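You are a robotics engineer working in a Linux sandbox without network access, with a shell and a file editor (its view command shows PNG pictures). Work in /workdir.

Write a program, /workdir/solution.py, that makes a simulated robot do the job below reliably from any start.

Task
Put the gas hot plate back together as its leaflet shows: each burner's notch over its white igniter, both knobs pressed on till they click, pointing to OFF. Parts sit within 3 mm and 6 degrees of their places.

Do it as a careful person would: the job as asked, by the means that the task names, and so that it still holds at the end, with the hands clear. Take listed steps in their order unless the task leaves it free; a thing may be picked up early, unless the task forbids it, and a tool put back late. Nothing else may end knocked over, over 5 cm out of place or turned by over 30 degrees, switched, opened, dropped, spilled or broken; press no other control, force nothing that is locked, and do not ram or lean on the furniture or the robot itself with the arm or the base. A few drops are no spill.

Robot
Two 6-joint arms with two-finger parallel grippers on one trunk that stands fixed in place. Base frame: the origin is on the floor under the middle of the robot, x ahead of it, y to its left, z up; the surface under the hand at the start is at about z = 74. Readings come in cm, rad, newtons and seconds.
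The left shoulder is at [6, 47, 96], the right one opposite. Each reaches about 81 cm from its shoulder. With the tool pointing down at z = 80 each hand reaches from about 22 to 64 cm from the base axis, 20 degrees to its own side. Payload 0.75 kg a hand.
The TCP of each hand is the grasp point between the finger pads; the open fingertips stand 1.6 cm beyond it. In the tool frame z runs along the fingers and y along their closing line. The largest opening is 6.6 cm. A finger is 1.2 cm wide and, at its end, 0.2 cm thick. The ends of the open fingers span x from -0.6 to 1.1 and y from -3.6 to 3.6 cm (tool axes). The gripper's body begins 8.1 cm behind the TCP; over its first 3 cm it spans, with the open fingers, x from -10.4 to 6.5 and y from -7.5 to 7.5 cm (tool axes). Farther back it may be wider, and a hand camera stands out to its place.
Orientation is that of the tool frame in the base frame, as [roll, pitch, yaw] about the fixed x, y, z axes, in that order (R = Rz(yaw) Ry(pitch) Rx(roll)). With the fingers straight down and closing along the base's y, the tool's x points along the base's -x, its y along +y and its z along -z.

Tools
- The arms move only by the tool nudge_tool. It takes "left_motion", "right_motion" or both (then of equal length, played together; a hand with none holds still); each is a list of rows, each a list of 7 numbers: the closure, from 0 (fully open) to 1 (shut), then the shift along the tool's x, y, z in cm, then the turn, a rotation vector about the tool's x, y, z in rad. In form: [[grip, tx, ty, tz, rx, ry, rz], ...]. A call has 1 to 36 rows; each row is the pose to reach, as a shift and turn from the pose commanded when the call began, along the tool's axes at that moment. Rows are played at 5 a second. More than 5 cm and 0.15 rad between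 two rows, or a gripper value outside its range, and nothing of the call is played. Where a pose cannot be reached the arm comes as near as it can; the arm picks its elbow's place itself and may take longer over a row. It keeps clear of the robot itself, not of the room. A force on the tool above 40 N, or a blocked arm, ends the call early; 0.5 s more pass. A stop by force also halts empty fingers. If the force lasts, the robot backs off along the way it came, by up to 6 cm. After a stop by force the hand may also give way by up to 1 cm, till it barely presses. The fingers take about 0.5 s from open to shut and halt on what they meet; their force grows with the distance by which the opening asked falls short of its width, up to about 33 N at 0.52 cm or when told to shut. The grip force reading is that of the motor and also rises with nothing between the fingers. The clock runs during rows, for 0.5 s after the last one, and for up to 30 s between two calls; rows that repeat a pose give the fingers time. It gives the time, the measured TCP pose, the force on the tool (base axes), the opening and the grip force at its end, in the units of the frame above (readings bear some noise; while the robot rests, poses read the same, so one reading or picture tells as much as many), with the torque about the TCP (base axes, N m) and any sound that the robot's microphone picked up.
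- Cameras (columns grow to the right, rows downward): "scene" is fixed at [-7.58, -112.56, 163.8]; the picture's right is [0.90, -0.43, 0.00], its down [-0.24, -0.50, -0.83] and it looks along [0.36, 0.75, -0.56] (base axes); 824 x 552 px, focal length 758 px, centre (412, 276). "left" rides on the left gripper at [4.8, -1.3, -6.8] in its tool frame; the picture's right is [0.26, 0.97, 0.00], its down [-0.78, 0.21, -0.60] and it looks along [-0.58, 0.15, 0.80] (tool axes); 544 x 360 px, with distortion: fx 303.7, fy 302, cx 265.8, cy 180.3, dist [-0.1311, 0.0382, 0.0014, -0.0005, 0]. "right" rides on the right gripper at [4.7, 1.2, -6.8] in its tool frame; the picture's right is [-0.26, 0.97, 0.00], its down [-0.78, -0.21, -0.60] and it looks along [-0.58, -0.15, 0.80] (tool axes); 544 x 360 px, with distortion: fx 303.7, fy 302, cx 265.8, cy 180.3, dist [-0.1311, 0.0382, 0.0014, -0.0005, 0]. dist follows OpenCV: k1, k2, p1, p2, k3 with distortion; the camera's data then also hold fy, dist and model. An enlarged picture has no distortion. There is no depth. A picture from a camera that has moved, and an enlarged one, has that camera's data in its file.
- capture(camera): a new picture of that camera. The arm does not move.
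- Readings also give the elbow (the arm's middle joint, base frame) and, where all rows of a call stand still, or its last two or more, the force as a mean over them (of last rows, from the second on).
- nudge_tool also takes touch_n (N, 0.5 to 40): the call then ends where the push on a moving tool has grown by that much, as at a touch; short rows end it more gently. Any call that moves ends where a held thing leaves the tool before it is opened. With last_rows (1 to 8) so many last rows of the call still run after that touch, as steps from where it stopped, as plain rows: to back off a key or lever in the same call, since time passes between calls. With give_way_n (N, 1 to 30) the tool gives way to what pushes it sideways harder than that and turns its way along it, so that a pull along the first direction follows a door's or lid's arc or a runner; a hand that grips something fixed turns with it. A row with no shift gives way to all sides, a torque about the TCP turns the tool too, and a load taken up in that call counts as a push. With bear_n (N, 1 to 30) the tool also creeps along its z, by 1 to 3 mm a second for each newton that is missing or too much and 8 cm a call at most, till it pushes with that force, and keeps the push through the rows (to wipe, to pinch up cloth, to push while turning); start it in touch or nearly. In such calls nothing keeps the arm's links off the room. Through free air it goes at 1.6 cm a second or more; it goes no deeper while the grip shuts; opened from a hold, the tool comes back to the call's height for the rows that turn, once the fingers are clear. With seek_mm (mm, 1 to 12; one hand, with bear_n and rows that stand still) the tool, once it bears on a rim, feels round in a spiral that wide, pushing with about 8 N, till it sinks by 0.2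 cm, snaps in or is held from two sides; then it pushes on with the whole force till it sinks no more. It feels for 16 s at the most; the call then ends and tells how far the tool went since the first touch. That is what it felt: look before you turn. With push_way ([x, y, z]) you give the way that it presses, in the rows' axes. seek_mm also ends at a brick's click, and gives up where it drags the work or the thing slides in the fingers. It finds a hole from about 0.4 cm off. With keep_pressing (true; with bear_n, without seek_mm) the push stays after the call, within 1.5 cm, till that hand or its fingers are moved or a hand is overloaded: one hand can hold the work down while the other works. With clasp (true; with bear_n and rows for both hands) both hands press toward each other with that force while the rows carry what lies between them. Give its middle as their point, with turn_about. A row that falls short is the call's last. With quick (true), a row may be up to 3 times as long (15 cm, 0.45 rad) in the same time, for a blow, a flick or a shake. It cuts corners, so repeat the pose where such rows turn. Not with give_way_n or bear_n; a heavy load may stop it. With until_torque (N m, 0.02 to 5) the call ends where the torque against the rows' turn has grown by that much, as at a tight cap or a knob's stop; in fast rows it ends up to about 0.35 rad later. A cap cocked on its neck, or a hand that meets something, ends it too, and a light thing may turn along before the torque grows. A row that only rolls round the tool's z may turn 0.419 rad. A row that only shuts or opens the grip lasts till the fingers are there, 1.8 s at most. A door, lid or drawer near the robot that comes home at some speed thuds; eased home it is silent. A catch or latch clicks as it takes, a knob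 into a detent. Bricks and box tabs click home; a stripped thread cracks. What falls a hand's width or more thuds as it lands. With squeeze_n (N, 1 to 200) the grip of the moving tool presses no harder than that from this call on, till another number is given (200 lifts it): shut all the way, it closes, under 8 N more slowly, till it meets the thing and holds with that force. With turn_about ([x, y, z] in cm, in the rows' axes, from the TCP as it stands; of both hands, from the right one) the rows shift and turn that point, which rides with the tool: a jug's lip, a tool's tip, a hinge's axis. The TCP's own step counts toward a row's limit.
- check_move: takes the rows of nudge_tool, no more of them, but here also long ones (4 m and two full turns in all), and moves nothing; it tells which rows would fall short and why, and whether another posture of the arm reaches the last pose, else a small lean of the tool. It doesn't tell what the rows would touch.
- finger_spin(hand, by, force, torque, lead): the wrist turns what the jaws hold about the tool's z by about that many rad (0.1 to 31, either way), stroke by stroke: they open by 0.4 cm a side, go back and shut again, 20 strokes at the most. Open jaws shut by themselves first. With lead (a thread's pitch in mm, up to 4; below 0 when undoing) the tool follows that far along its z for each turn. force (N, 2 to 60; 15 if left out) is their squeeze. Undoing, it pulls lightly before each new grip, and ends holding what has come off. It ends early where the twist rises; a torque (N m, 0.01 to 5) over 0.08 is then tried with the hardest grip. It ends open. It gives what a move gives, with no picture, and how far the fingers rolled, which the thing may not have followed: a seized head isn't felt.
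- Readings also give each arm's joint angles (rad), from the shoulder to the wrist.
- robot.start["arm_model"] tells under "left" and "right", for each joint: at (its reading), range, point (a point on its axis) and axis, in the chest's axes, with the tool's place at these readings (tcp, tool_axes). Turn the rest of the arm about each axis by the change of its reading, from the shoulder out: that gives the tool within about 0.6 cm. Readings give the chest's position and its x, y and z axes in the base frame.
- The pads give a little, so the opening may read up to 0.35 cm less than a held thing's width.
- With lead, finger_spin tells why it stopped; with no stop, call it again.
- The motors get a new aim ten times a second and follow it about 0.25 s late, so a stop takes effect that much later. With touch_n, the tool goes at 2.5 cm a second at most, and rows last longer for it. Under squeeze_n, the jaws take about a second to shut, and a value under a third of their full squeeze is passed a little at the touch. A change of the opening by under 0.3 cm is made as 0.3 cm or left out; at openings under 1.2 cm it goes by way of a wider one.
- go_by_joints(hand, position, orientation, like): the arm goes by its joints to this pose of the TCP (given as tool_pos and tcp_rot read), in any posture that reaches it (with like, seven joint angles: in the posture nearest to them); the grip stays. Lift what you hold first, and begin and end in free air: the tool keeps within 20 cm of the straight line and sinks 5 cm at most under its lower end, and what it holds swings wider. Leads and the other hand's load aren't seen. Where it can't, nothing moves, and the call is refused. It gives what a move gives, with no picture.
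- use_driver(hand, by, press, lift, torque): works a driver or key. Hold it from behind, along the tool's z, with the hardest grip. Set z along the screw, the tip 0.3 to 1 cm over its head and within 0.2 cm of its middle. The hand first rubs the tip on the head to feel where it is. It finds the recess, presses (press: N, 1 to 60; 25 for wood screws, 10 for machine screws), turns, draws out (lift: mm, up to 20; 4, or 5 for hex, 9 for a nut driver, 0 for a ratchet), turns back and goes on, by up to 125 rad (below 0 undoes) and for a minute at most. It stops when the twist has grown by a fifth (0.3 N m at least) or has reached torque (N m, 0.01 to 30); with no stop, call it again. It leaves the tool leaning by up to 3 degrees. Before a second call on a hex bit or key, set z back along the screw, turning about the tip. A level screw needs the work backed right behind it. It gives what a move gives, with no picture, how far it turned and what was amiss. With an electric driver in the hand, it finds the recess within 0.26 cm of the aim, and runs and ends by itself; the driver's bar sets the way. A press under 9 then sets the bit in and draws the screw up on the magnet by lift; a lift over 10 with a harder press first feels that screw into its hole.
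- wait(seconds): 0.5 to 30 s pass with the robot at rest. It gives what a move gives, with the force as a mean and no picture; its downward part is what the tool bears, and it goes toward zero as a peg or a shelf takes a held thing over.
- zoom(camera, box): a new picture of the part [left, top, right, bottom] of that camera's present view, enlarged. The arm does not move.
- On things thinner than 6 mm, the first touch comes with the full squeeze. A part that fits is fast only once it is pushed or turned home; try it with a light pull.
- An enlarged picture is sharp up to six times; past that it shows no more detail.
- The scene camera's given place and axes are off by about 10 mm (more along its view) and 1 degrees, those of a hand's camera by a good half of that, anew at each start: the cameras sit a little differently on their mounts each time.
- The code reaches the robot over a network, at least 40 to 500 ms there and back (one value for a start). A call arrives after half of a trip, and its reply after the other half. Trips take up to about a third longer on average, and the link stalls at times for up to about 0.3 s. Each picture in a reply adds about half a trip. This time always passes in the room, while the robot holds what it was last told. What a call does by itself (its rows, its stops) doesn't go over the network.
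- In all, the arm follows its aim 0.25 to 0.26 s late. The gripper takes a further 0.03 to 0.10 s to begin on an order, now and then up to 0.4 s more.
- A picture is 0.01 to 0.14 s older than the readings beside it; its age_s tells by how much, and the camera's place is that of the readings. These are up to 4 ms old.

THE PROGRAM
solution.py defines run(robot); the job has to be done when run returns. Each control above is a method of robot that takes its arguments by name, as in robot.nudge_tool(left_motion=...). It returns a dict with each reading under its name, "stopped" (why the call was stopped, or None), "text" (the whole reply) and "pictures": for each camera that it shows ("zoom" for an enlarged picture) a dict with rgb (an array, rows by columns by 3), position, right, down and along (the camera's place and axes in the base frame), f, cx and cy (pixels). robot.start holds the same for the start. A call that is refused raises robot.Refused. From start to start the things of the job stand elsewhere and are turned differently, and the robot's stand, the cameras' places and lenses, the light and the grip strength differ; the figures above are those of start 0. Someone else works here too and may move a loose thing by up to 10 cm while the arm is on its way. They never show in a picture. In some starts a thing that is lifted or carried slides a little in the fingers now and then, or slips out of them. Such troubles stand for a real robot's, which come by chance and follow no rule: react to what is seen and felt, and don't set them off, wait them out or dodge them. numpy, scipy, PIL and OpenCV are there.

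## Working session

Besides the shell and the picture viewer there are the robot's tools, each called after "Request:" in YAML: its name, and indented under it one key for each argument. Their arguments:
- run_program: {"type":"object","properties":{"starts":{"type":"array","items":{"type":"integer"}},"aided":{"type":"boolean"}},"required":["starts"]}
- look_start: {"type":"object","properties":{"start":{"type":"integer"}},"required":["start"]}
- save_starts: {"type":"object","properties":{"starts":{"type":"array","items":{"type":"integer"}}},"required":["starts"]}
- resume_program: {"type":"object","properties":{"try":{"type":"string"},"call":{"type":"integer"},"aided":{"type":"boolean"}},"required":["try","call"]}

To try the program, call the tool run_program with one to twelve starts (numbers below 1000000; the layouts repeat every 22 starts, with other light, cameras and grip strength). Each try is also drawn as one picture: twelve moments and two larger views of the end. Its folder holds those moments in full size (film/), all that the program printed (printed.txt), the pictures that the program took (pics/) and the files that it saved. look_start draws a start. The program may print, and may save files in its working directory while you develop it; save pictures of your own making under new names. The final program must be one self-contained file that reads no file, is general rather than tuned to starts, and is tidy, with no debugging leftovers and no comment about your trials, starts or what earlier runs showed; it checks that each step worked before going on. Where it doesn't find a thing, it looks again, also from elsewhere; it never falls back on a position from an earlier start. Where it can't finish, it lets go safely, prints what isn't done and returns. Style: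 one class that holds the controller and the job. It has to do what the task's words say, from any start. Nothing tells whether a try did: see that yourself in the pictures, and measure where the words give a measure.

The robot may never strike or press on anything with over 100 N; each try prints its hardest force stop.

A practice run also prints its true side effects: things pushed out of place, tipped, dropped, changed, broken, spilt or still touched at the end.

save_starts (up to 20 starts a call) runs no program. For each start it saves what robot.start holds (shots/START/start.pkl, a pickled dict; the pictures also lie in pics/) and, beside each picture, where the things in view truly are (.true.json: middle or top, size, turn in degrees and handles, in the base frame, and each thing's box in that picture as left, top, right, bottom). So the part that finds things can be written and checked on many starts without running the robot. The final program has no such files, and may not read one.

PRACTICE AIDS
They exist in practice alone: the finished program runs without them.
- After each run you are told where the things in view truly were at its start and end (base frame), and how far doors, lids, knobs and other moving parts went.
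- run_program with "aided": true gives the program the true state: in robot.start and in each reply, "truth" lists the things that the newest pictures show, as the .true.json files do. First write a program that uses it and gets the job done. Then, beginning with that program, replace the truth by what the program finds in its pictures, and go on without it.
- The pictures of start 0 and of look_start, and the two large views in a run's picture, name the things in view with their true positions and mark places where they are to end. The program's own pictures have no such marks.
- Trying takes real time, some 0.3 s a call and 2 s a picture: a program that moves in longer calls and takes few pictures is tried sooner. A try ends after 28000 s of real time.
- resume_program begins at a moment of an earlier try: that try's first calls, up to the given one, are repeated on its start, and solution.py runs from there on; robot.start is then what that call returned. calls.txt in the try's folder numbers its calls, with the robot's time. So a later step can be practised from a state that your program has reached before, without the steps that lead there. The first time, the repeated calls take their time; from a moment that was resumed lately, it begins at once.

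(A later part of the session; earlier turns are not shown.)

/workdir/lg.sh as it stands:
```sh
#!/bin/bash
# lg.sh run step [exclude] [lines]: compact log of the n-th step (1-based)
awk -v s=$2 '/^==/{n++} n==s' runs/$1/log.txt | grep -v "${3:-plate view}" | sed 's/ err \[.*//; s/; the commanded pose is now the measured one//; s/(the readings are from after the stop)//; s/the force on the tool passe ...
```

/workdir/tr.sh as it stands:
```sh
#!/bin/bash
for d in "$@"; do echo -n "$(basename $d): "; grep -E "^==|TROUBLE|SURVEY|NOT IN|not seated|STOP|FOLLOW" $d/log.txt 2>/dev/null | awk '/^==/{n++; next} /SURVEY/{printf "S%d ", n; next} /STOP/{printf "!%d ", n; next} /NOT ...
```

Request:
run_program:
  starts: [100,101,102,103,104,105,106,107,108,109,119,141]

```text
start 100: the program ran to its end; ended at 2161 s after 792 calls; force stops 0; side effects: none; picture: runs/054_start100/film.png
truly, at the start (base frame, cm): gas hot plate middle [52.8, -8.3, 79.1], turned -89.0 degrees; drip pan middle [33.3, 32.0, 75.9], turned 46.0 degrees; large burner middle [34.2, 13.4, 76.2], turned 171.0 degrees; large burner cap middle [31.8, 0.2, 75.8], turned 86.0 degrees; burner grate middle [54.5, 28.2, 77.3], turned 98.0 degrees; drip pan middle [33.2, -44.1, 75.9], turned 150.0 degrees; small burner middle [30.5, -27.6, 76.2], turned -131.0 degrees; small burner cap middle [34.8, -20.2, 75.8], turned -89.0 degrees; burner grate middle [57.1, -36.8, 77.3], turned -91.0 degrees; burner knob middle [49.1, 14.7, 76.5], turned 83.0 degrees; burner knob middle [32.5, -9.2, 76.5], turned -65.0 degrees; hot plate board middle [46.5, -8.5, 74.6], turned -89.0 degrees
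truly, at the end (base frame, cm): gas hot plate middle [52.8, -8.3, 79.1], turned -89.0 degrees; drip pan middle [54.5, 1.2, 81.5], turned -132.0 degrees; large burner middle [54.5, 1.3, 82.4], turned -89.0 degrees; large burner cap middle [54.5, 1.2, 83.4], turned 117.0 degrees; burner grate middle [54.5, 1.2, 82.9], turned -179.0 degrees; drip pan middle [54.9, -17.7, 81.5], turned 52.0 degrees; small burner middle [55.0, -17.8, 82.4], turned -88.0 degrees; small burner cap middle [55.0, -17.7, 83.4], turned -58.0 degrees; burner grate middle [55.0, -17.7, 82.9], turned 1.0 degrees; burner knob middle [43.9, -18.0, 82.4], turned -89.0 degrees; burner knob middle [43.5, 1.0, 82.4], turned -88.0 degrees
The hot plate is together.

start 101: the program ran to its end; ended at 2439 s after 797 calls; force stops 0; side effects: none; picture: runs/054_start101/film.png
truly, at the start (base frame, cm): gas hot plate middle [58.1, -12.2, 79.1], turned -88.0 degrees; drip pan middle [41.6, 22.6, 75.9], turned 168.0 degrees; large burner middle [39.2, 6.2, 76.2], turned -128.0 degrees; large burner cap middle [35.9, -3.7, 75.8], turned 161.0 degrees; burner grate middle [60.1, 26.8, 76.7], turned 162.0 degrees; drip pan middle [39.0, -50.5, 75.9], turned -125.0 degrees; small burner middle [36.6, -31.2, 76.2], turned -95.0 degrees; small burner cap middle [39.9, -18.1, 75.8], turned 125.0 degrees; burner grate middle [61.3, -48.0, 77.3], turned -72.0 degrees; burner knob middle [33.0, -18.8, 75.9], turned 25.0 degrees; burner knob middle [43.1, -30.3, 76.5], turned 7.0 degrees; hot plate board middle [51.8, -12.4, 74.6], turned -88.0 degrees
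truly, at the end (base frame, cm): gas hot plate middle [58.1, -12.2, 79.1], turned -88.0 degrees; drip pan middle [59.7, -2.7, 81.5], turned 53.0 degrees; large burner middle [59.8, -2.5, 82.4], turned -88.0 degrees; large burner cap middle [59.8, -2.5, 83.4], turned 117.0 degrees; burner grate middle [59.8, -2.6, 82.9], turned 92.0 degrees; drip pan middle [60.5, -21.5, 81.5], turned 122.0 degrees; small burner middle [60.5, -21.6, 82.4], turned -89.0 degrees; small burner cap middle [60.4, -21.6, 83.4], turned -23.0 degrees; burner grate middle [60.4, -21.5, 82.9], turned 2.0 degrees; burner knob middle [48.7, -3.0, 82.4], turned -88.0 degrees; burner knob middle [49.3, -21.9, 82.4], turned -88.0 degrees
The hot plate is together.

start 102: the program ran to its end; ended at 1940 s after 692 calls; force stops 0; side effects: none; picture: runs/054_start102/film.png
truly, at the start (base frame, cm): gas hot plate middle [57.6, -13.9, 79.1], turned -91.0 degrees; drip pan middle [38.6, 25.5, 75.9], turned 95.0 degrees; large burner middle [35.0, 6.9, 76.2], turned -71.0 degrees; large burner cap middle [39.5, -3.6, 75.8], turned -91.0 degrees; burner grate middle [60.2, 22.7, 77.3], turned -12.0 degrees; drip pan middle [40.5, -53.7, 75.9], turned -148.0 degrees; small burner middle [36.6, -37.2, 76.2], turned -145.0 degrees; small burner cap middle [40.7, -23.4, 75.8], turned 147.0 degrees; burner grate middle [59.8, -48.6, 77.3], turned 55.0 degrees; burner knob middle [35.6, -12.0, 76.5], turned -138.0 degrees; burner knob middle [44.3, -41.9, 76.5], turned 74.0 degrees; hot plate board middle [51.3, -13.8, 74.6], turned -91.0 degrees
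truly, at the end (base frame, cm): gas hot plate middle [57.6, -13.9, 79.1], turned -91.0 degrees; drip pan middle [59.8, -4.5, 81.5], turned -179.0 degrees; large burner middle [59.8, -4.4, 82.4], turned -91.0 degrees; large burner cap middle [59.7, -4.4, 83.4], turned -61.0 degrees; burner grate middle [59.7, -4.4, 82.9], turned -1.0 degrees; drip pan middle [59.5, -23.4, 81.5], turned 114.0 degrees; small burner middle [59.5, -23.4, 82.4], turned -90.0 degrees; small burner cap middle [59.4, -23.4, 83.4], turned 165.0 degrees; burner grate middle [59.4, -23.4, 82.9], turned 89.0 degrees; burner knob middle [48.7, -4.3, 82.4], turned -90.0 degrees; burner knob middle [48.4, -23.3, 82.4], turned -92.0 degrees
The hot plate is together.

start 103: the program ran to its end; ended at 2610 s after 887 calls; force stops 6, the hardest at 40 N; side effects: none; picture: runs/054_start103/film.png
truly, at the start (base frame, cm): gas hot plate middle [56.3, -3.3, 79.1], turned -91.0 degrees; drip pan middle [36.9, 29.1, 75.9], turned -15.0 degrees; large burner middle [38.3, 14.7, 76.2], turned -93.0 degrees; large burner cap middle [38.2, 7.1, 75.8], turned -91.0 degrees; burner grate middle [60.2, 37.7, 76.7], turned 125.0 degrees; drip pan middle [35.3, -41.6, 75.9], turned 169.0 degrees; small burner middle [41.7, -30.7, 76.2], turned 4.0 degrees; small burner cap middle [33.1, -10.8, 75.8], turned 145.0 degrees; burner grate middle [53.2, -43.4, 76.7], turned -171.0 degrees; burner knob middle [40.7, -0.6, 76.5], turned -43.0 degrees; burner knob middle [31.3, 3.1, 76.0], turned -172.0 degrees; hot plate board middle [50.0, -3.1, 74.6], turned -91.0 degrees
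truly, at the end (base frame, cm): gas hot plate middle [56.3, -3.3, 79.1], turned -91.0 degrees; drip pan middle [58.4, 6.2, 81.5], turned 159.0 degrees; large burner middle [58.5, 6.2, 82.4], turned -92.0 degrees; large burner cap middle [58.5, 6.2, 83.4], turned -137.0 degrees; burner grate middle [58.5, 6.1, 82.9], turned 179.0 degrees; drip pan middle [58.1, -12.7, 81.5], turned -27.0 degrees; small burner middle [58.1, -12.8, 82.4], turned -91.0 degrees; small burner cap middle [58.0, -12.8, 83.4], turned -141.0 degrees; burner grate middle [58.0, -12.8, 82.9], turned -1.0 degrees; burner knob middle [47.4, 6.4, 82.4], turned -90.0 degrees; burner knob middle [47.0, -12.6, 82.4], turned -91.0 degrees
The hot plate is together.

start 104: the program ran to its end; ended at 2409 s after 783 calls; force stops 0; side effects: none; picture: runs/054_start104/film.png
truly, at the start (base frame, cm): gas hot plate middle [56.5, -4.4, 79.1], turned -89.0 degrees; drip pan middle [37.6, 31.8, 75.9], turned 8.0 degrees; large burner middle [38.0, 14.4, 76.2], turned -129.0 degrees; large burner cap middle [38.1, 5.4, 75.8], turned -89.0 degrees; burner grate middle [61.2, 27.8, 77.3], turned 98.0 degrees; drip pan middle [35.9, -43.8, 75.9], turned -64.0 degrees; small burner middle [55.8, -29.8, 76.2], turned 30.0 degrees; small burner cap middle [38.1, -23.4, 75.8], turned -17.0 degrees; burner grate middle [61.3, -43.5, 76.7], turned -5.0 degrees; burner knob middle [36.8, -1.8, 76.5], turned 31.0 degrees; burner knob middle [36.2, -15.6, 76.5], turned 20.0 degrees; hot plate board middle [50.2, -4.5, 74.6], turned -89.0 degrees
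truly, at the end (base frame, cm): gas hot plate middle [56.5, -4.4, 79.1], turned -89.0 degrees; drip pan middle [58.4, 5.0, 81.5], turned 175.0 degrees; large burner middle [58.4, 5.1, 82.4], turned -90.0 degrees; large burner cap middle [58.3, 5.1, 83.4], turned -134.0 degrees; burner grate middle [58.4, 5.1, 82.9], turned 90.0 degrees; drip pan middle [58.6, -13.8, 81.5], turned 162.0 degrees; small burner middle [58.6, -13.8, 82.4], turned -89.0 degrees; small burner cap middle [58.5, -13.8, 83.4], turned -165.0 degrees; burner grate middle [58.7, -13.8, 82.9], turned 1.0 degrees; burner knob middle [47.3, 5.0, 82.4], turned -89.0 degrees; burner knob middle [47.5, -14.0, 82.4], turned -90.0 degrees
The hot plate is together.

start 105: the program ran to its end; ended at 1922 s after 725 calls; force stops 0; side effects: none; picture: runs/054_start105/film.png
truly, at the start (base frame, cm): gas hot plate middle [56.2, 8.6, 79.1], turned -91.0 degrees; drip pan middle [40.2, 46.8, 75.9], turned 64.0 degrees; large burner middle [35.5, 28.6, 76.2], turned -108.0 degrees; large burner cap middle [40.0, 20.5, 75.8], turned -173.0 degrees; burner grate middle [59.3, 49.2, 76.7], turned 135.0 degrees; drip pan middle [42.5, -24.4, 75.9], turned -174.0 degrees; small burner middle [33.4, -10.1, 76.2], turned 150.0 degrees; small burner cap middle [37.8, -2.6, 75.8], turned -91.0 degrees; burner grate middle [58.0, -22.5, 77.3], turned -91.0 degrees; burner knob middle [31.2, 13.4, 76.0], turned 47.0 degrees; burner knob middle [32.7, 4.5, 76.5], turned 131.0 degrees; hot plate board middle [49.9, 8.7, 74.6], turned -91.0 degrees
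truly, at the end (base frame, cm): gas hot plate middle [56.3, 8.6, 79.1], turned -91.0 degrees; drip pan middle [58.4, 17.9, 81.5], turned 164.0 degrees; large burner middle [58.5, 18.0, 82.4], turned -92.0 degrees; large burner cap middle [58.5, 18.0, 83.4], turned 156.0 degrees; burner grate middle [58.4, 18.0, 82.9], turned 89.0 degrees; drip pan middle [58.2, -0.9, 81.5], turned 98.0 degrees; small burner middle [58.2, -0.9, 82.4], turned -90.0 degrees; small burner cap middle [58.1, -0.9, 83.4], turned -61.0 degrees; burner grate middle [58.0, -1.0, 82.9], turned -91.0 degrees; burner knob middle [47.3, 18.2, 82.4], turned -90.0 degrees; burner knob middle [47.0, -0.8, 82.4], turned -90.0 degrees
The hot plate is together.

start 106: the program ran to its end; ended at 2213 s after 740 calls; force stops 0; side effects: none; picture: runs/054_start106/film.png
truly, at the start (base frame, cm): gas hot plate middle [56.0, -7.1, 79.1], turned -91.0 degrees; drip pan middle [39.8, 29.9, 75.9], turned 81.0 degrees; large burner middle [34.2, 10.8, 76.2], turned 164.0 degrees; large burner cap middle [37.8, 3.1, 75.8], turned -91.0 degrees; burner grate middle [58.0, 30.6, 77.3], turned 107.0 degrees; drip pan middle [36.6, -37.8, 75.9], turned 179.0 degrees; small burner middle [33.1, -26.1, 76.2], turned -139.0 degrees; small burner cap middle [39.3, -18.3, 75.8], turned 180.0 degrees; burner grate middle [58.5, -45.5, 77.3], turned -162.0 degrees; burner knob middle [50.2, 17.6, 76.5], turned -135.0 degrees; burner knob middle [52.8, -32.0, 76.5], turned 60.0 degrees; hot plate board middle [49.7, -7.0, 74.6], turned -91.0 degrees
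truly, at the end (base frame, cm): gas hot plate middle [56.0, -7.1, 79.1], turned -91.0 degrees; drip pan middle [58.1, 2.4, 81.5], turned -57.0 degrees; large burner middle [58.1, 2.3, 82.4], turned -91.0 degrees; large burner cap middle [58.1, 2.3, 83.4], turned -121.0 degrees; burner grate middle [58.1, 2.3, 82.9], turned 179.0 degrees; drip pan middle [57.8, -16.7, 81.5], turned 42.0 degrees; small burner middle [57.9, -16.7, 82.4], turned -92.0 degrees; small burner cap middle [57.8, -16.7, 83.4], turned -136.0 degrees; burner grate middle [57.9, -16.6, 82.9], turned 179.0 degrees; burner knob middle [47.0, 2.5, 82.4], turned -90.0 degrees; burner knob middle [46.8, -16.5, 82.4], turned -91.0 degrees
The hot plate is together.

start 107: the program ran to its end; ended at 1985 s after 712 calls; force stops 0; side effects: none; picture: runs/054_start107/film.png
truly, at the start (base frame, cm): gas hot plate middle [51.8, 8.0, 79.1], turned -90.0 degrees; drip pan middle [31.6, 41.4, 75.9], turned -8.0 degrees; large burner middle [34.9, 28.2, 76.2], turned -121.0 degrees; large burner cap middle [34.5, 13.7, 75.8], turned 96.0 degrees; burner grate middle [51.0, 43.9, 77.3], turned 92.0 degrees; drip pan middle [36.9, -29.2, 75.9], turned -64.0 degrees; small burner middle [28.5, -11.1, 76.2], turned 77.0 degrees; small burner cap middle [34.1, 0.6, 75.8], turned 33.0 degrees; burner grate middle [56.3, -31.6, 76.7], turned -76.0 degrees; burner knob middle [26.7, 0.5, 76.0], turned -166.0 degrees; burner knob middle [52.0, 31.1, 76.5], turned -153.0 degrees; hot plate board middle [45.5, 8.0, 74.6], turned -90.0 degrees
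truly, at the end (base frame, cm): gas hot plate middle [51.8, 8.0, 79.1], turned -90.0 degrees; drip pan middle [53.7, 17.5, 81.5], turned 100.0 degrees; large burner middle [53.9, 17.5, 82.4], turned -89.0 degrees; large burner cap middle [53.9, 17.5, 83.4], turned 81.0 degrees; burner grate middle [53.7, 17.5, 82.9], turned -180.0 degrees; drip pan middle [53.8, -1.5, 81.5], turned 118.0 degrees; small burner middle [53.8, -1.5, 82.4], turned -89.0 degrees; small burner cap middle [53.8, -1.5, 83.4], turned 17.0 degrees; burner grate middle [53.7, -1.5, 82.9], turned 0.0 degrees; burner knob middle [42.7, -1.5, 82.4], turned -89.0 degrees
The hot plate is together.

start 108: the program ran to its end; ended at 1794 s after 664 calls; force stops 0; side effects: none; picture: runs/054_start108/film.png
truly, at the start (base frame, cm): gas hot plate middle [56.9, -11.1, 79.1], turned -90.0 degrees; drip pan middle [44.2, 20.6, 75.9], turned -176.0 degrees; large burner middle [38.5, 7.8, 76.2], turned -130.0 degrees; large burner cap middle [38.6, -1.2, 75.8], turned -90.0 degrees; burner grate middle [58.9, 20.0, 77.3], turned -90.0 degrees; drip pan middle [38.5, -46.5, 75.9], turned -108.0 degrees; small burner middle [32.6, -29.2, 75.9], turned 176.0 degrees; small burner cap middle [40.1, -18.5, 75.8], turned 22.0 degrees; burner grate middle [59.3, -51.6, 77.3], turned -28.0 degrees; burner knob middle [34.7, -8.0, 76.5], turned 169.0 degrees; burner knob middle [54.8, -34.0, 76.5], turned -52.0 degrees; hot plate board middle [50.6, -11.1, 74.6], turned -90.0 degrees
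truly, at the end (base frame, cm): gas hot plate middle [57.0, -11.0, 79.1], turned -90.0 degrees; drip pan middle [58.8, -1.5, 81.5], turned 81.0 degrees; large burner middle [58.8, -1.5, 82.4], turned -90.0 degrees; large burner cap middle [58.9, -1.5, 83.4], turned -60.0 degrees; burner grate middle [58.9, -1.6, 82.9], turned -89.0 degrees; drip pan middle [59.0, -20.5, 81.5], turned 139.0 degrees; small burner middle [59.0, -20.5, 82.4], turned -90.0 degrees; small burner cap middle [59.0, -20.5, 83.4], turned 52.0 degrees; burner grate middle [59.0, -20.4, 82.9], turned 91.0 degrees; burner knob middle [47.8, -1.6, 82.4], turned -90.0 degrees; burner knob middle [47.9, -20.6, 82.4], turned -89.0 degrees
The hot plate is together.

start 109: the program ran to its end; ended at 2527 s after 860 calls; force stops 0; side effects: none; picture: runs/054_start109/film.png
truly, at the start (base frame, cm): gas hot plate middle [57.8, 5.7, 79.1], turned -92.0 degrees; drip pan middle [45.1, 44.1, 75.9], turned 101.0 degrees; large burner middle [35.0, 30.9, 76.2], turned -131.0 degrees; large burner cap middle [34.5, 15.3, 75.8], turned 4.0 degrees; burner grate middle [60.3, 34.6, 77.3], turned -2.0 degrees; drip pan middle [40.6, -29.7, 75.9], turned -42.0 degrees; small burner middle [39.0, -12.7, 76.2], turned -52.0 degrees; small burner cap middle [37.9, -5.4, 75.8], turned 3.0 degrees; burner grate middle [59.1, -23.9, 77.3], turned -2.0 degrees; burner knob middle [35.6, 8.4, 76.5], turned -125.0 degrees; burner knob middle [48.3, -17.7, 76.5], turned 91.0 degrees; hot plate board middle [51.5, 5.9, 74.6], turned -92.0 degrees
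truly, at the end (base frame, cm): gas hot plate middle [57.9, 5.7, 79.1], turned -92.0 degrees; drip pan middle [60.2, 15.1, 81.5], turned -112.0 degrees; large burner middle [60.1, 15.1, 82.4], turned -92.0 degrees; large burner cap middle [60.1, 15.1, 83.4], turned -103.0 degrees; burner grate middle [60.2, 15.1, 82.9], turned -2.0 degrees; drip pan middle [59.5, -3.8, 81.5], turned 97.0 degrees; small burner middle [59.5, -3.9, 82.4], turned -92.0 degrees; small burner cap middle [59.5, -3.9, 83.4], turned 45.0 degrees; burner grate middle [59.5, -3.9, 82.9], turned -2.0 degrees; burner knob middle [49.1, 15.5, 82.4], turned -91.0 degrees; burner knob middle [48.5, -3.5, 82.4], turned -91.0 degrees
Trying again: the knob is no longer where it lay.
The hot plate is together.

start 119: the program ran to its end; ended at 2438 s after 852 calls; force stops 0; side effects: none; picture: runs/054_start119/film.png
truly, at the start (base frame, cm): gas hot plate middle [52.0, -4.8, 79.1], turned -90.0 degrees; drip pan middle [33.1, 35.6, 75.9], turned -146.0 degrees; large burner middle [59.3, 20.5, 76.2], turned -19.0 degrees; large burner cap middle [28.7, 5.7, 75.8], turned -10.0 degrees; burner grate middle [54.3, 35.2, 76.7], turned -11.0 degrees; drip pan middle [37.6, -41.9, 75.9], turned -109.0 degrees; small burner middle [34.2, -4.8, 76.2], turned 24.0 degrees; small burner cap middle [27.5, -26.3, 75.5], turned -106.0 degrees; burner grate middle [54.1, -35.9, 77.3], turned -90.0 degrees; burner knob middle [26.9, -4.8, 76.0], turned 179.0 degrees; burner knob middle [26.8, 17.2, 76.0], turned -112.0 degrees; hot plate board middle [45.7, -4.8, 74.6], turned -90.0 degrees
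truly, at the end (base frame, cm): gas hot plate middle [52.0, -4.9, 79.1], turned -90.0 degrees; drip pan middle [53.9, 4.7, 81.5], turned 31.0 degrees; large burner middle [54.0, 4.6, 82.4], turned -91.0 degrees; large burner cap middle [54.0, 4.5, 83.4], turned 140.0 degrees; burner grate middle [54.1, 4.6, 82.9], turned -90.0 degrees; drip pan middle [53.9, -14.3, 81.5], turned 164.0 degrees; small burner middle [54.0, -14.3, 82.4], turned -90.0 degrees; small burner cap middle [54.0, -14.3, 83.4], turned 117.0 degrees; burner grate middle [53.9, -14.4, 82.9], turned 0.0 degrees; burner knob middle [42.9, 4.7, 82.4], turned -90.0 degrees; burner knob middle [42.8, -14.3, 82.4], turned -90.0 degrees
Trying again: the large cap is no longer where it lay.
The hot plate is together.

start 141: the program ran to its end; ended at 2377 s after 838 calls; force stops 0; side effects: none; picture: runs/054_start141/film.png
truly, at the start (base frame, cm): gas hot plate middle [52.0, -4.8, 79.1], turned -90.0 degrees; drip pan middle [33.1, 35.6, 75.9], turned -146.0 degrees; large burner middle [59.3, 20.5, 76.2], turned -19.0 degrees; large burner cap middle [28.7, 5.7, 75.8], turned -10.0 degrees; burner grate middle [54.3, 35.2, 76.7], turned -11.0 degrees; drip pan middle [37.6, -41.9, 75.9], turned -109.0 degrees; small burner middle [34.2, -4.8, 76.2], turned 24.0 degrees; small burner cap middle [27.5, -26.3, 75.5], turned -106.0 degrees; burner grate middle [54.1, -35.9, 77.3], turned -90.0 degrees; burner knob middle [26.9, -4.8, 76.0], turned 179.0 degrees; burner knob middle [26.8, 17.2, 76.0], turned -112.0 degrees; hot plate board middle [45.7, -4.8, 74.6], turned -90.0 degrees; soap dispenser leaflet middle [76.9, -2.0, 87.3], turned -90.0 degrees
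truly, at the end (base frame, cm): gas hot plate middle [52.0, -4.9, 79.1], turned -90.0 degrees; drip pan middle [54.0, 4.6, 81.5], turned 30.0 degrees; large burner middle [53.9, 4.6, 82.4], turned -91.0 degrees; large burner cap middle [53.8, 4.6, 83.4], turned 94.0 degrees; burner grate middle [54.0, 4.6, 82.9], turned -90.0 degrees; drip pan middle [53.9, -14.3, 81.5], turned 144.0 degrees; small burner middle [53.9, -14.4, 82.4], turned -90.0 degrees; small burner cap middle [53.9, -14.3, 83.4], turned 117.0 degrees; burner grate middle [54.0, -14.3, 82.9], turned 180.0 degrees; burner knob middle [42.9, 4.7, 82.4], turned -89.0 degrees; burner knob middle [42.8, -14.3, 82.4], turned -90.0 degrees
The hot plate is together.
```

```bash
cd /workdir; cp -r src src_054; ./tr.sh runs/054_*; grep "seat error" runs/054_start107/log.txt | head -2; ./lg.sh 054_start103 14 "fit\|plate \|held" | cut -c1-2500; python -c "
import cv2; im=cv2.imread('runs/054_start107/film.png'); print(im.shape); cv2.imwrite('v/a.png',im[-im.shape[0]*2//5:])"
```

```text
054_start100: S0 r1 r2 
054_start101: S0 r1 r2 r6 
054_start102: S0 N11 
054_start103: S0 S0 r1 r1 r2 !13 !13 !13 !13 !13 !13 
054_start104: S0 r1 
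054_start105: S0 r5 N12 
054_start106: S0 N12 
054_start107: S0 r2 
054_start108: S0 
054_start109: S0 [1 knob is no longer where it lay] S1 r2 r5 
054_start119: S0 r1 r2 r5 [11 large cap is no longer where it lay] 
054_start141: S0 r1 r2 r5 
      seat error [ 0.   -0.01  0.04] tilt 0.4 yaw -0.3
      seat error [0.   0.   0.06] tilt 0.3 yaw 0.5
== grate -9.5 2223.6|plan cost 1.2 right w3.6 lean 22 None [inf inf 1.2 26.1]|settle 0 miss 0.09 h 0.29|lower 0.01 [0.05 0. 0.32] [4.6, 1.7, 4.4]|lower -0.19 [0.04 0. 0.09] [2.6, 0.0, 5.1]|lower -0.39 [0.05 -0. -0.12] [4.7, 0.0, 4.8]|at grasp [-0.024 -0.05 0.122 0.002 0.003 0.001]|width 3.57|place tip 0 [0.49 0.75 1.15 0.42 1.06 1.95]|heave False 3.7 1.63 left 4.3 [0.72 1.22] [-3.1, -0.8, -12.0]|heave False 3.7 1.64 left 2.7 [0.7 1.22] [5.1, 0.5, -11.3]|heave False 3.7 1.52 left 1.2 [0.67 1.22] [15.1, 2.8, -9.1]|heave False 3.7 1.52 left -0.4 [0.64 1.21] [1.4, 0.0, -11.8]|heave False 3.7 1.20 left 4.5 [0.87 0.68] [-3.3, -0.2, -13.8]|heave False 3.7 1.02 left 3.4 [0.85 0.67] [24.0, 8.9, -4.7]|heave False 3.7 1.21 left 2.2 [0.83 0.67] [21.5, 7.6, -5.9]|heave False 3.7 1.17 left 1.0 [0.81 0.67] [15.8, 5.6, -6.2]|heave False 3.7 0.99 left 0.1 [0.79 0.67] [-0.9, 0.4, -13.2]|heave False 3.7 1.29 left 3.9 [0.77 0.87] [12.6, 4.2, -7.1]|heave False 3.7 0.84 left 3.1 [0.76 0.86] [-2.0, 0.8, -14.4]|heave False 3.7 1.02 left 2.1 [0.74 0.86] [20.5, 8.1, -5.7]|heave False 3.7 1.13 left 0.9 [0.72 0.86] [22.3, 7.3, -4.7]|heave False 3.7 0.77 left 0.2 [0.7 0.85] [10.9, 4.3, -8.4]|settle 0 miss 0.12 h 0.52|settle 1 miss 0.17 h 0.26|settle 2 miss 0.08 h -0.02|lower 0.16 [-0.03 0.08 0.17] [2.3, 1.4, 1.6]|lower -0.04 [-0.07 0.05 0.01] [3.5, 1.8, 2.6]|seat error [-0.08 -0.04 -0.01] tilt 0.1 yaw 0.1
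(1000, 1280, 3)
```

View /workdir/v/a.png

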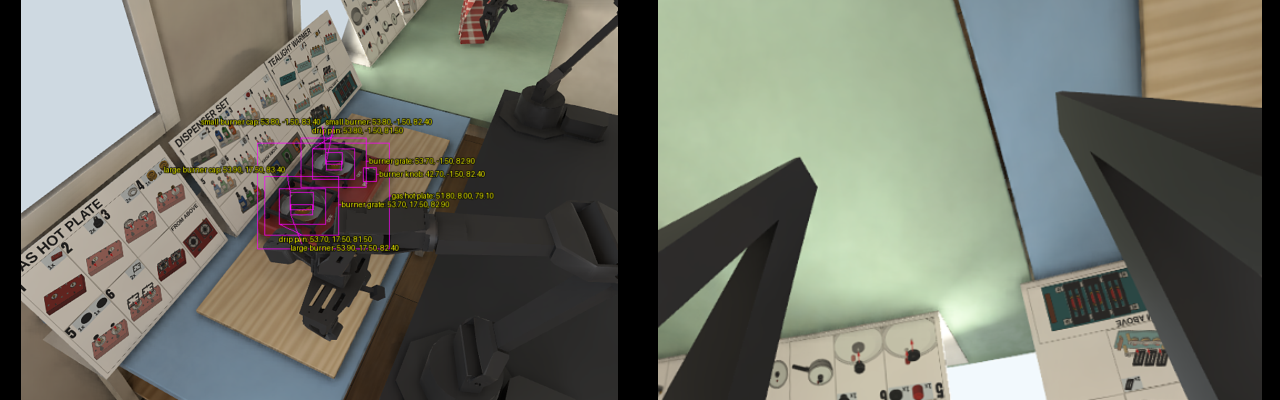

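```bash
cd /workdir; ./lg.sh 054_start103 13 "fit\|plate \|held" | sed 's/stopped in row//g; s/heave False 3.7/hv/g' | cut -c1-3800
```

```text
== grate 9.5 2033.8|plan cost 1.8 left w3.6 lean 34 None [1.8 26.2 inf inf]|settle 0 miss 0.06 h 0.16|lower -0.01 [-0.18 -0.13 -0.06] [-9.5, -0.3, 5.6]|at grasp [-0.047 0.214 0.067 -0.009 -0.006 0. ]|width 3.57|place tip 0 [0.73 0.78 1.17 -0.54 0.76 -2.19]|hv 1.01 left 4.0 [0.8 1.23] [2.6, 0.0, -13.9]|hv 1.13 left 2.8 [0.78 1.22] [16.4, 1.7, -11.6]|hv 0.88 left 2.0 [0.76 1.22] [13.9, 1.1, -11.8]|hv 0.82 left 1.1 [0.75 1.21] [8.1, 1.4, -13.2]|hv 0.96 left 0.2 [0.73 1.22] [11.5, 0.7, -12.0]|heave True 3.7 0.13 left 1.0 [0.81 0.64] [8.4, -4.3, -8.4]|heave True 3.7 0.28 left 0.7 [0.81 0.63] [3.2, -1.0, -9.8]|STOP  4 (left hand): 40 N [0.45 0.81 0.64 -0.14 1.43 -0.7 ] [-2.8, 1.3, -2.2] heave carry|heave True 3.5 -0.00 left 0.7 [0.81 0.64] [-2.8, 1.3, -2.2]|heave True 3.5 1.02 left -0.3 [0.79 0.63] [17.7, -9.0, -4.3]|heave True 3.7 0.37 left 1.8 [0.8 0.94] [10.9, -7.0, -15.4]|heave True 3.7 0.36 left 1.4 [0.79 0.94] [24.8, -18.7, -10.7]|STOP  5 (left hand): 40 N [0.62 0.79 0.94 -0.41 1.1 -1.51] [2.3, -0.8, -0.5] heave carry|heave True 3.5 0.02 left 1.4 [0.79 0.94] [2.3, -0.8, -0.5]|heave True 3.5 0.79 left 0.6 [0.78 0.92] [7.8, -5.8, -10.2]|heave True 3.5 0.66 left -0.1 [0.77 0.92] [8.0, -6.3, -10.9]|hv 0.23 left 2.1 [0.77 1.02] [13.5, -10.8, -17.4]|STOP  3 (left hand): 40 N [0.68 0.77 1.02 -0.47 0.97 -1.91] [-2.0, 0.4, -1.4] heave carry|heave True 3.5 0.07 left 2.0 [0.77 1.02] [-2.0, 0.4, -1.4]|STOP  3 (left hand): 40 N [0.68 0.76 1.03 -0.47 0.97 -1.92] [-1.8, 2.1, -0.8] heave carry|heave False 3.5 0.10 left 1.9 [0.76 1.03] [-1.8, 2.1, -0.8]|heave True 3.5 1.48 left 0.5 [0.74 1.04] [8.6, -6.2, -10.8]|heave False 3.5 0.20 left 0.3 [0.74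 1.03] [19.7, -15.8, -18.9]|STOP  2 (left hand): 40 N [0.68 0.73 1.05 -0.47 0.97 -1.91] [-15.6, 12.9, -5.6] carry fly|STOP  3 (left hand): 40 N [0.68 0.73 1.02 -0.46 0.98 -1.92] [4.4, -2.2, 0.1] heave carry|hv 0.29 left 0.0 [0.73 1.02] [4.4, -2.2, 0.1]|settle 0 miss 0.06 h 0.60|settle 1 miss 0.04 h 0.19|lower 0.02 [-0.01 -0.04 0.06] [0.0, 0.1, 2.5]|seat error [-0.01 -0.05 0.02] tilt 0.2 yaw -0.1
```

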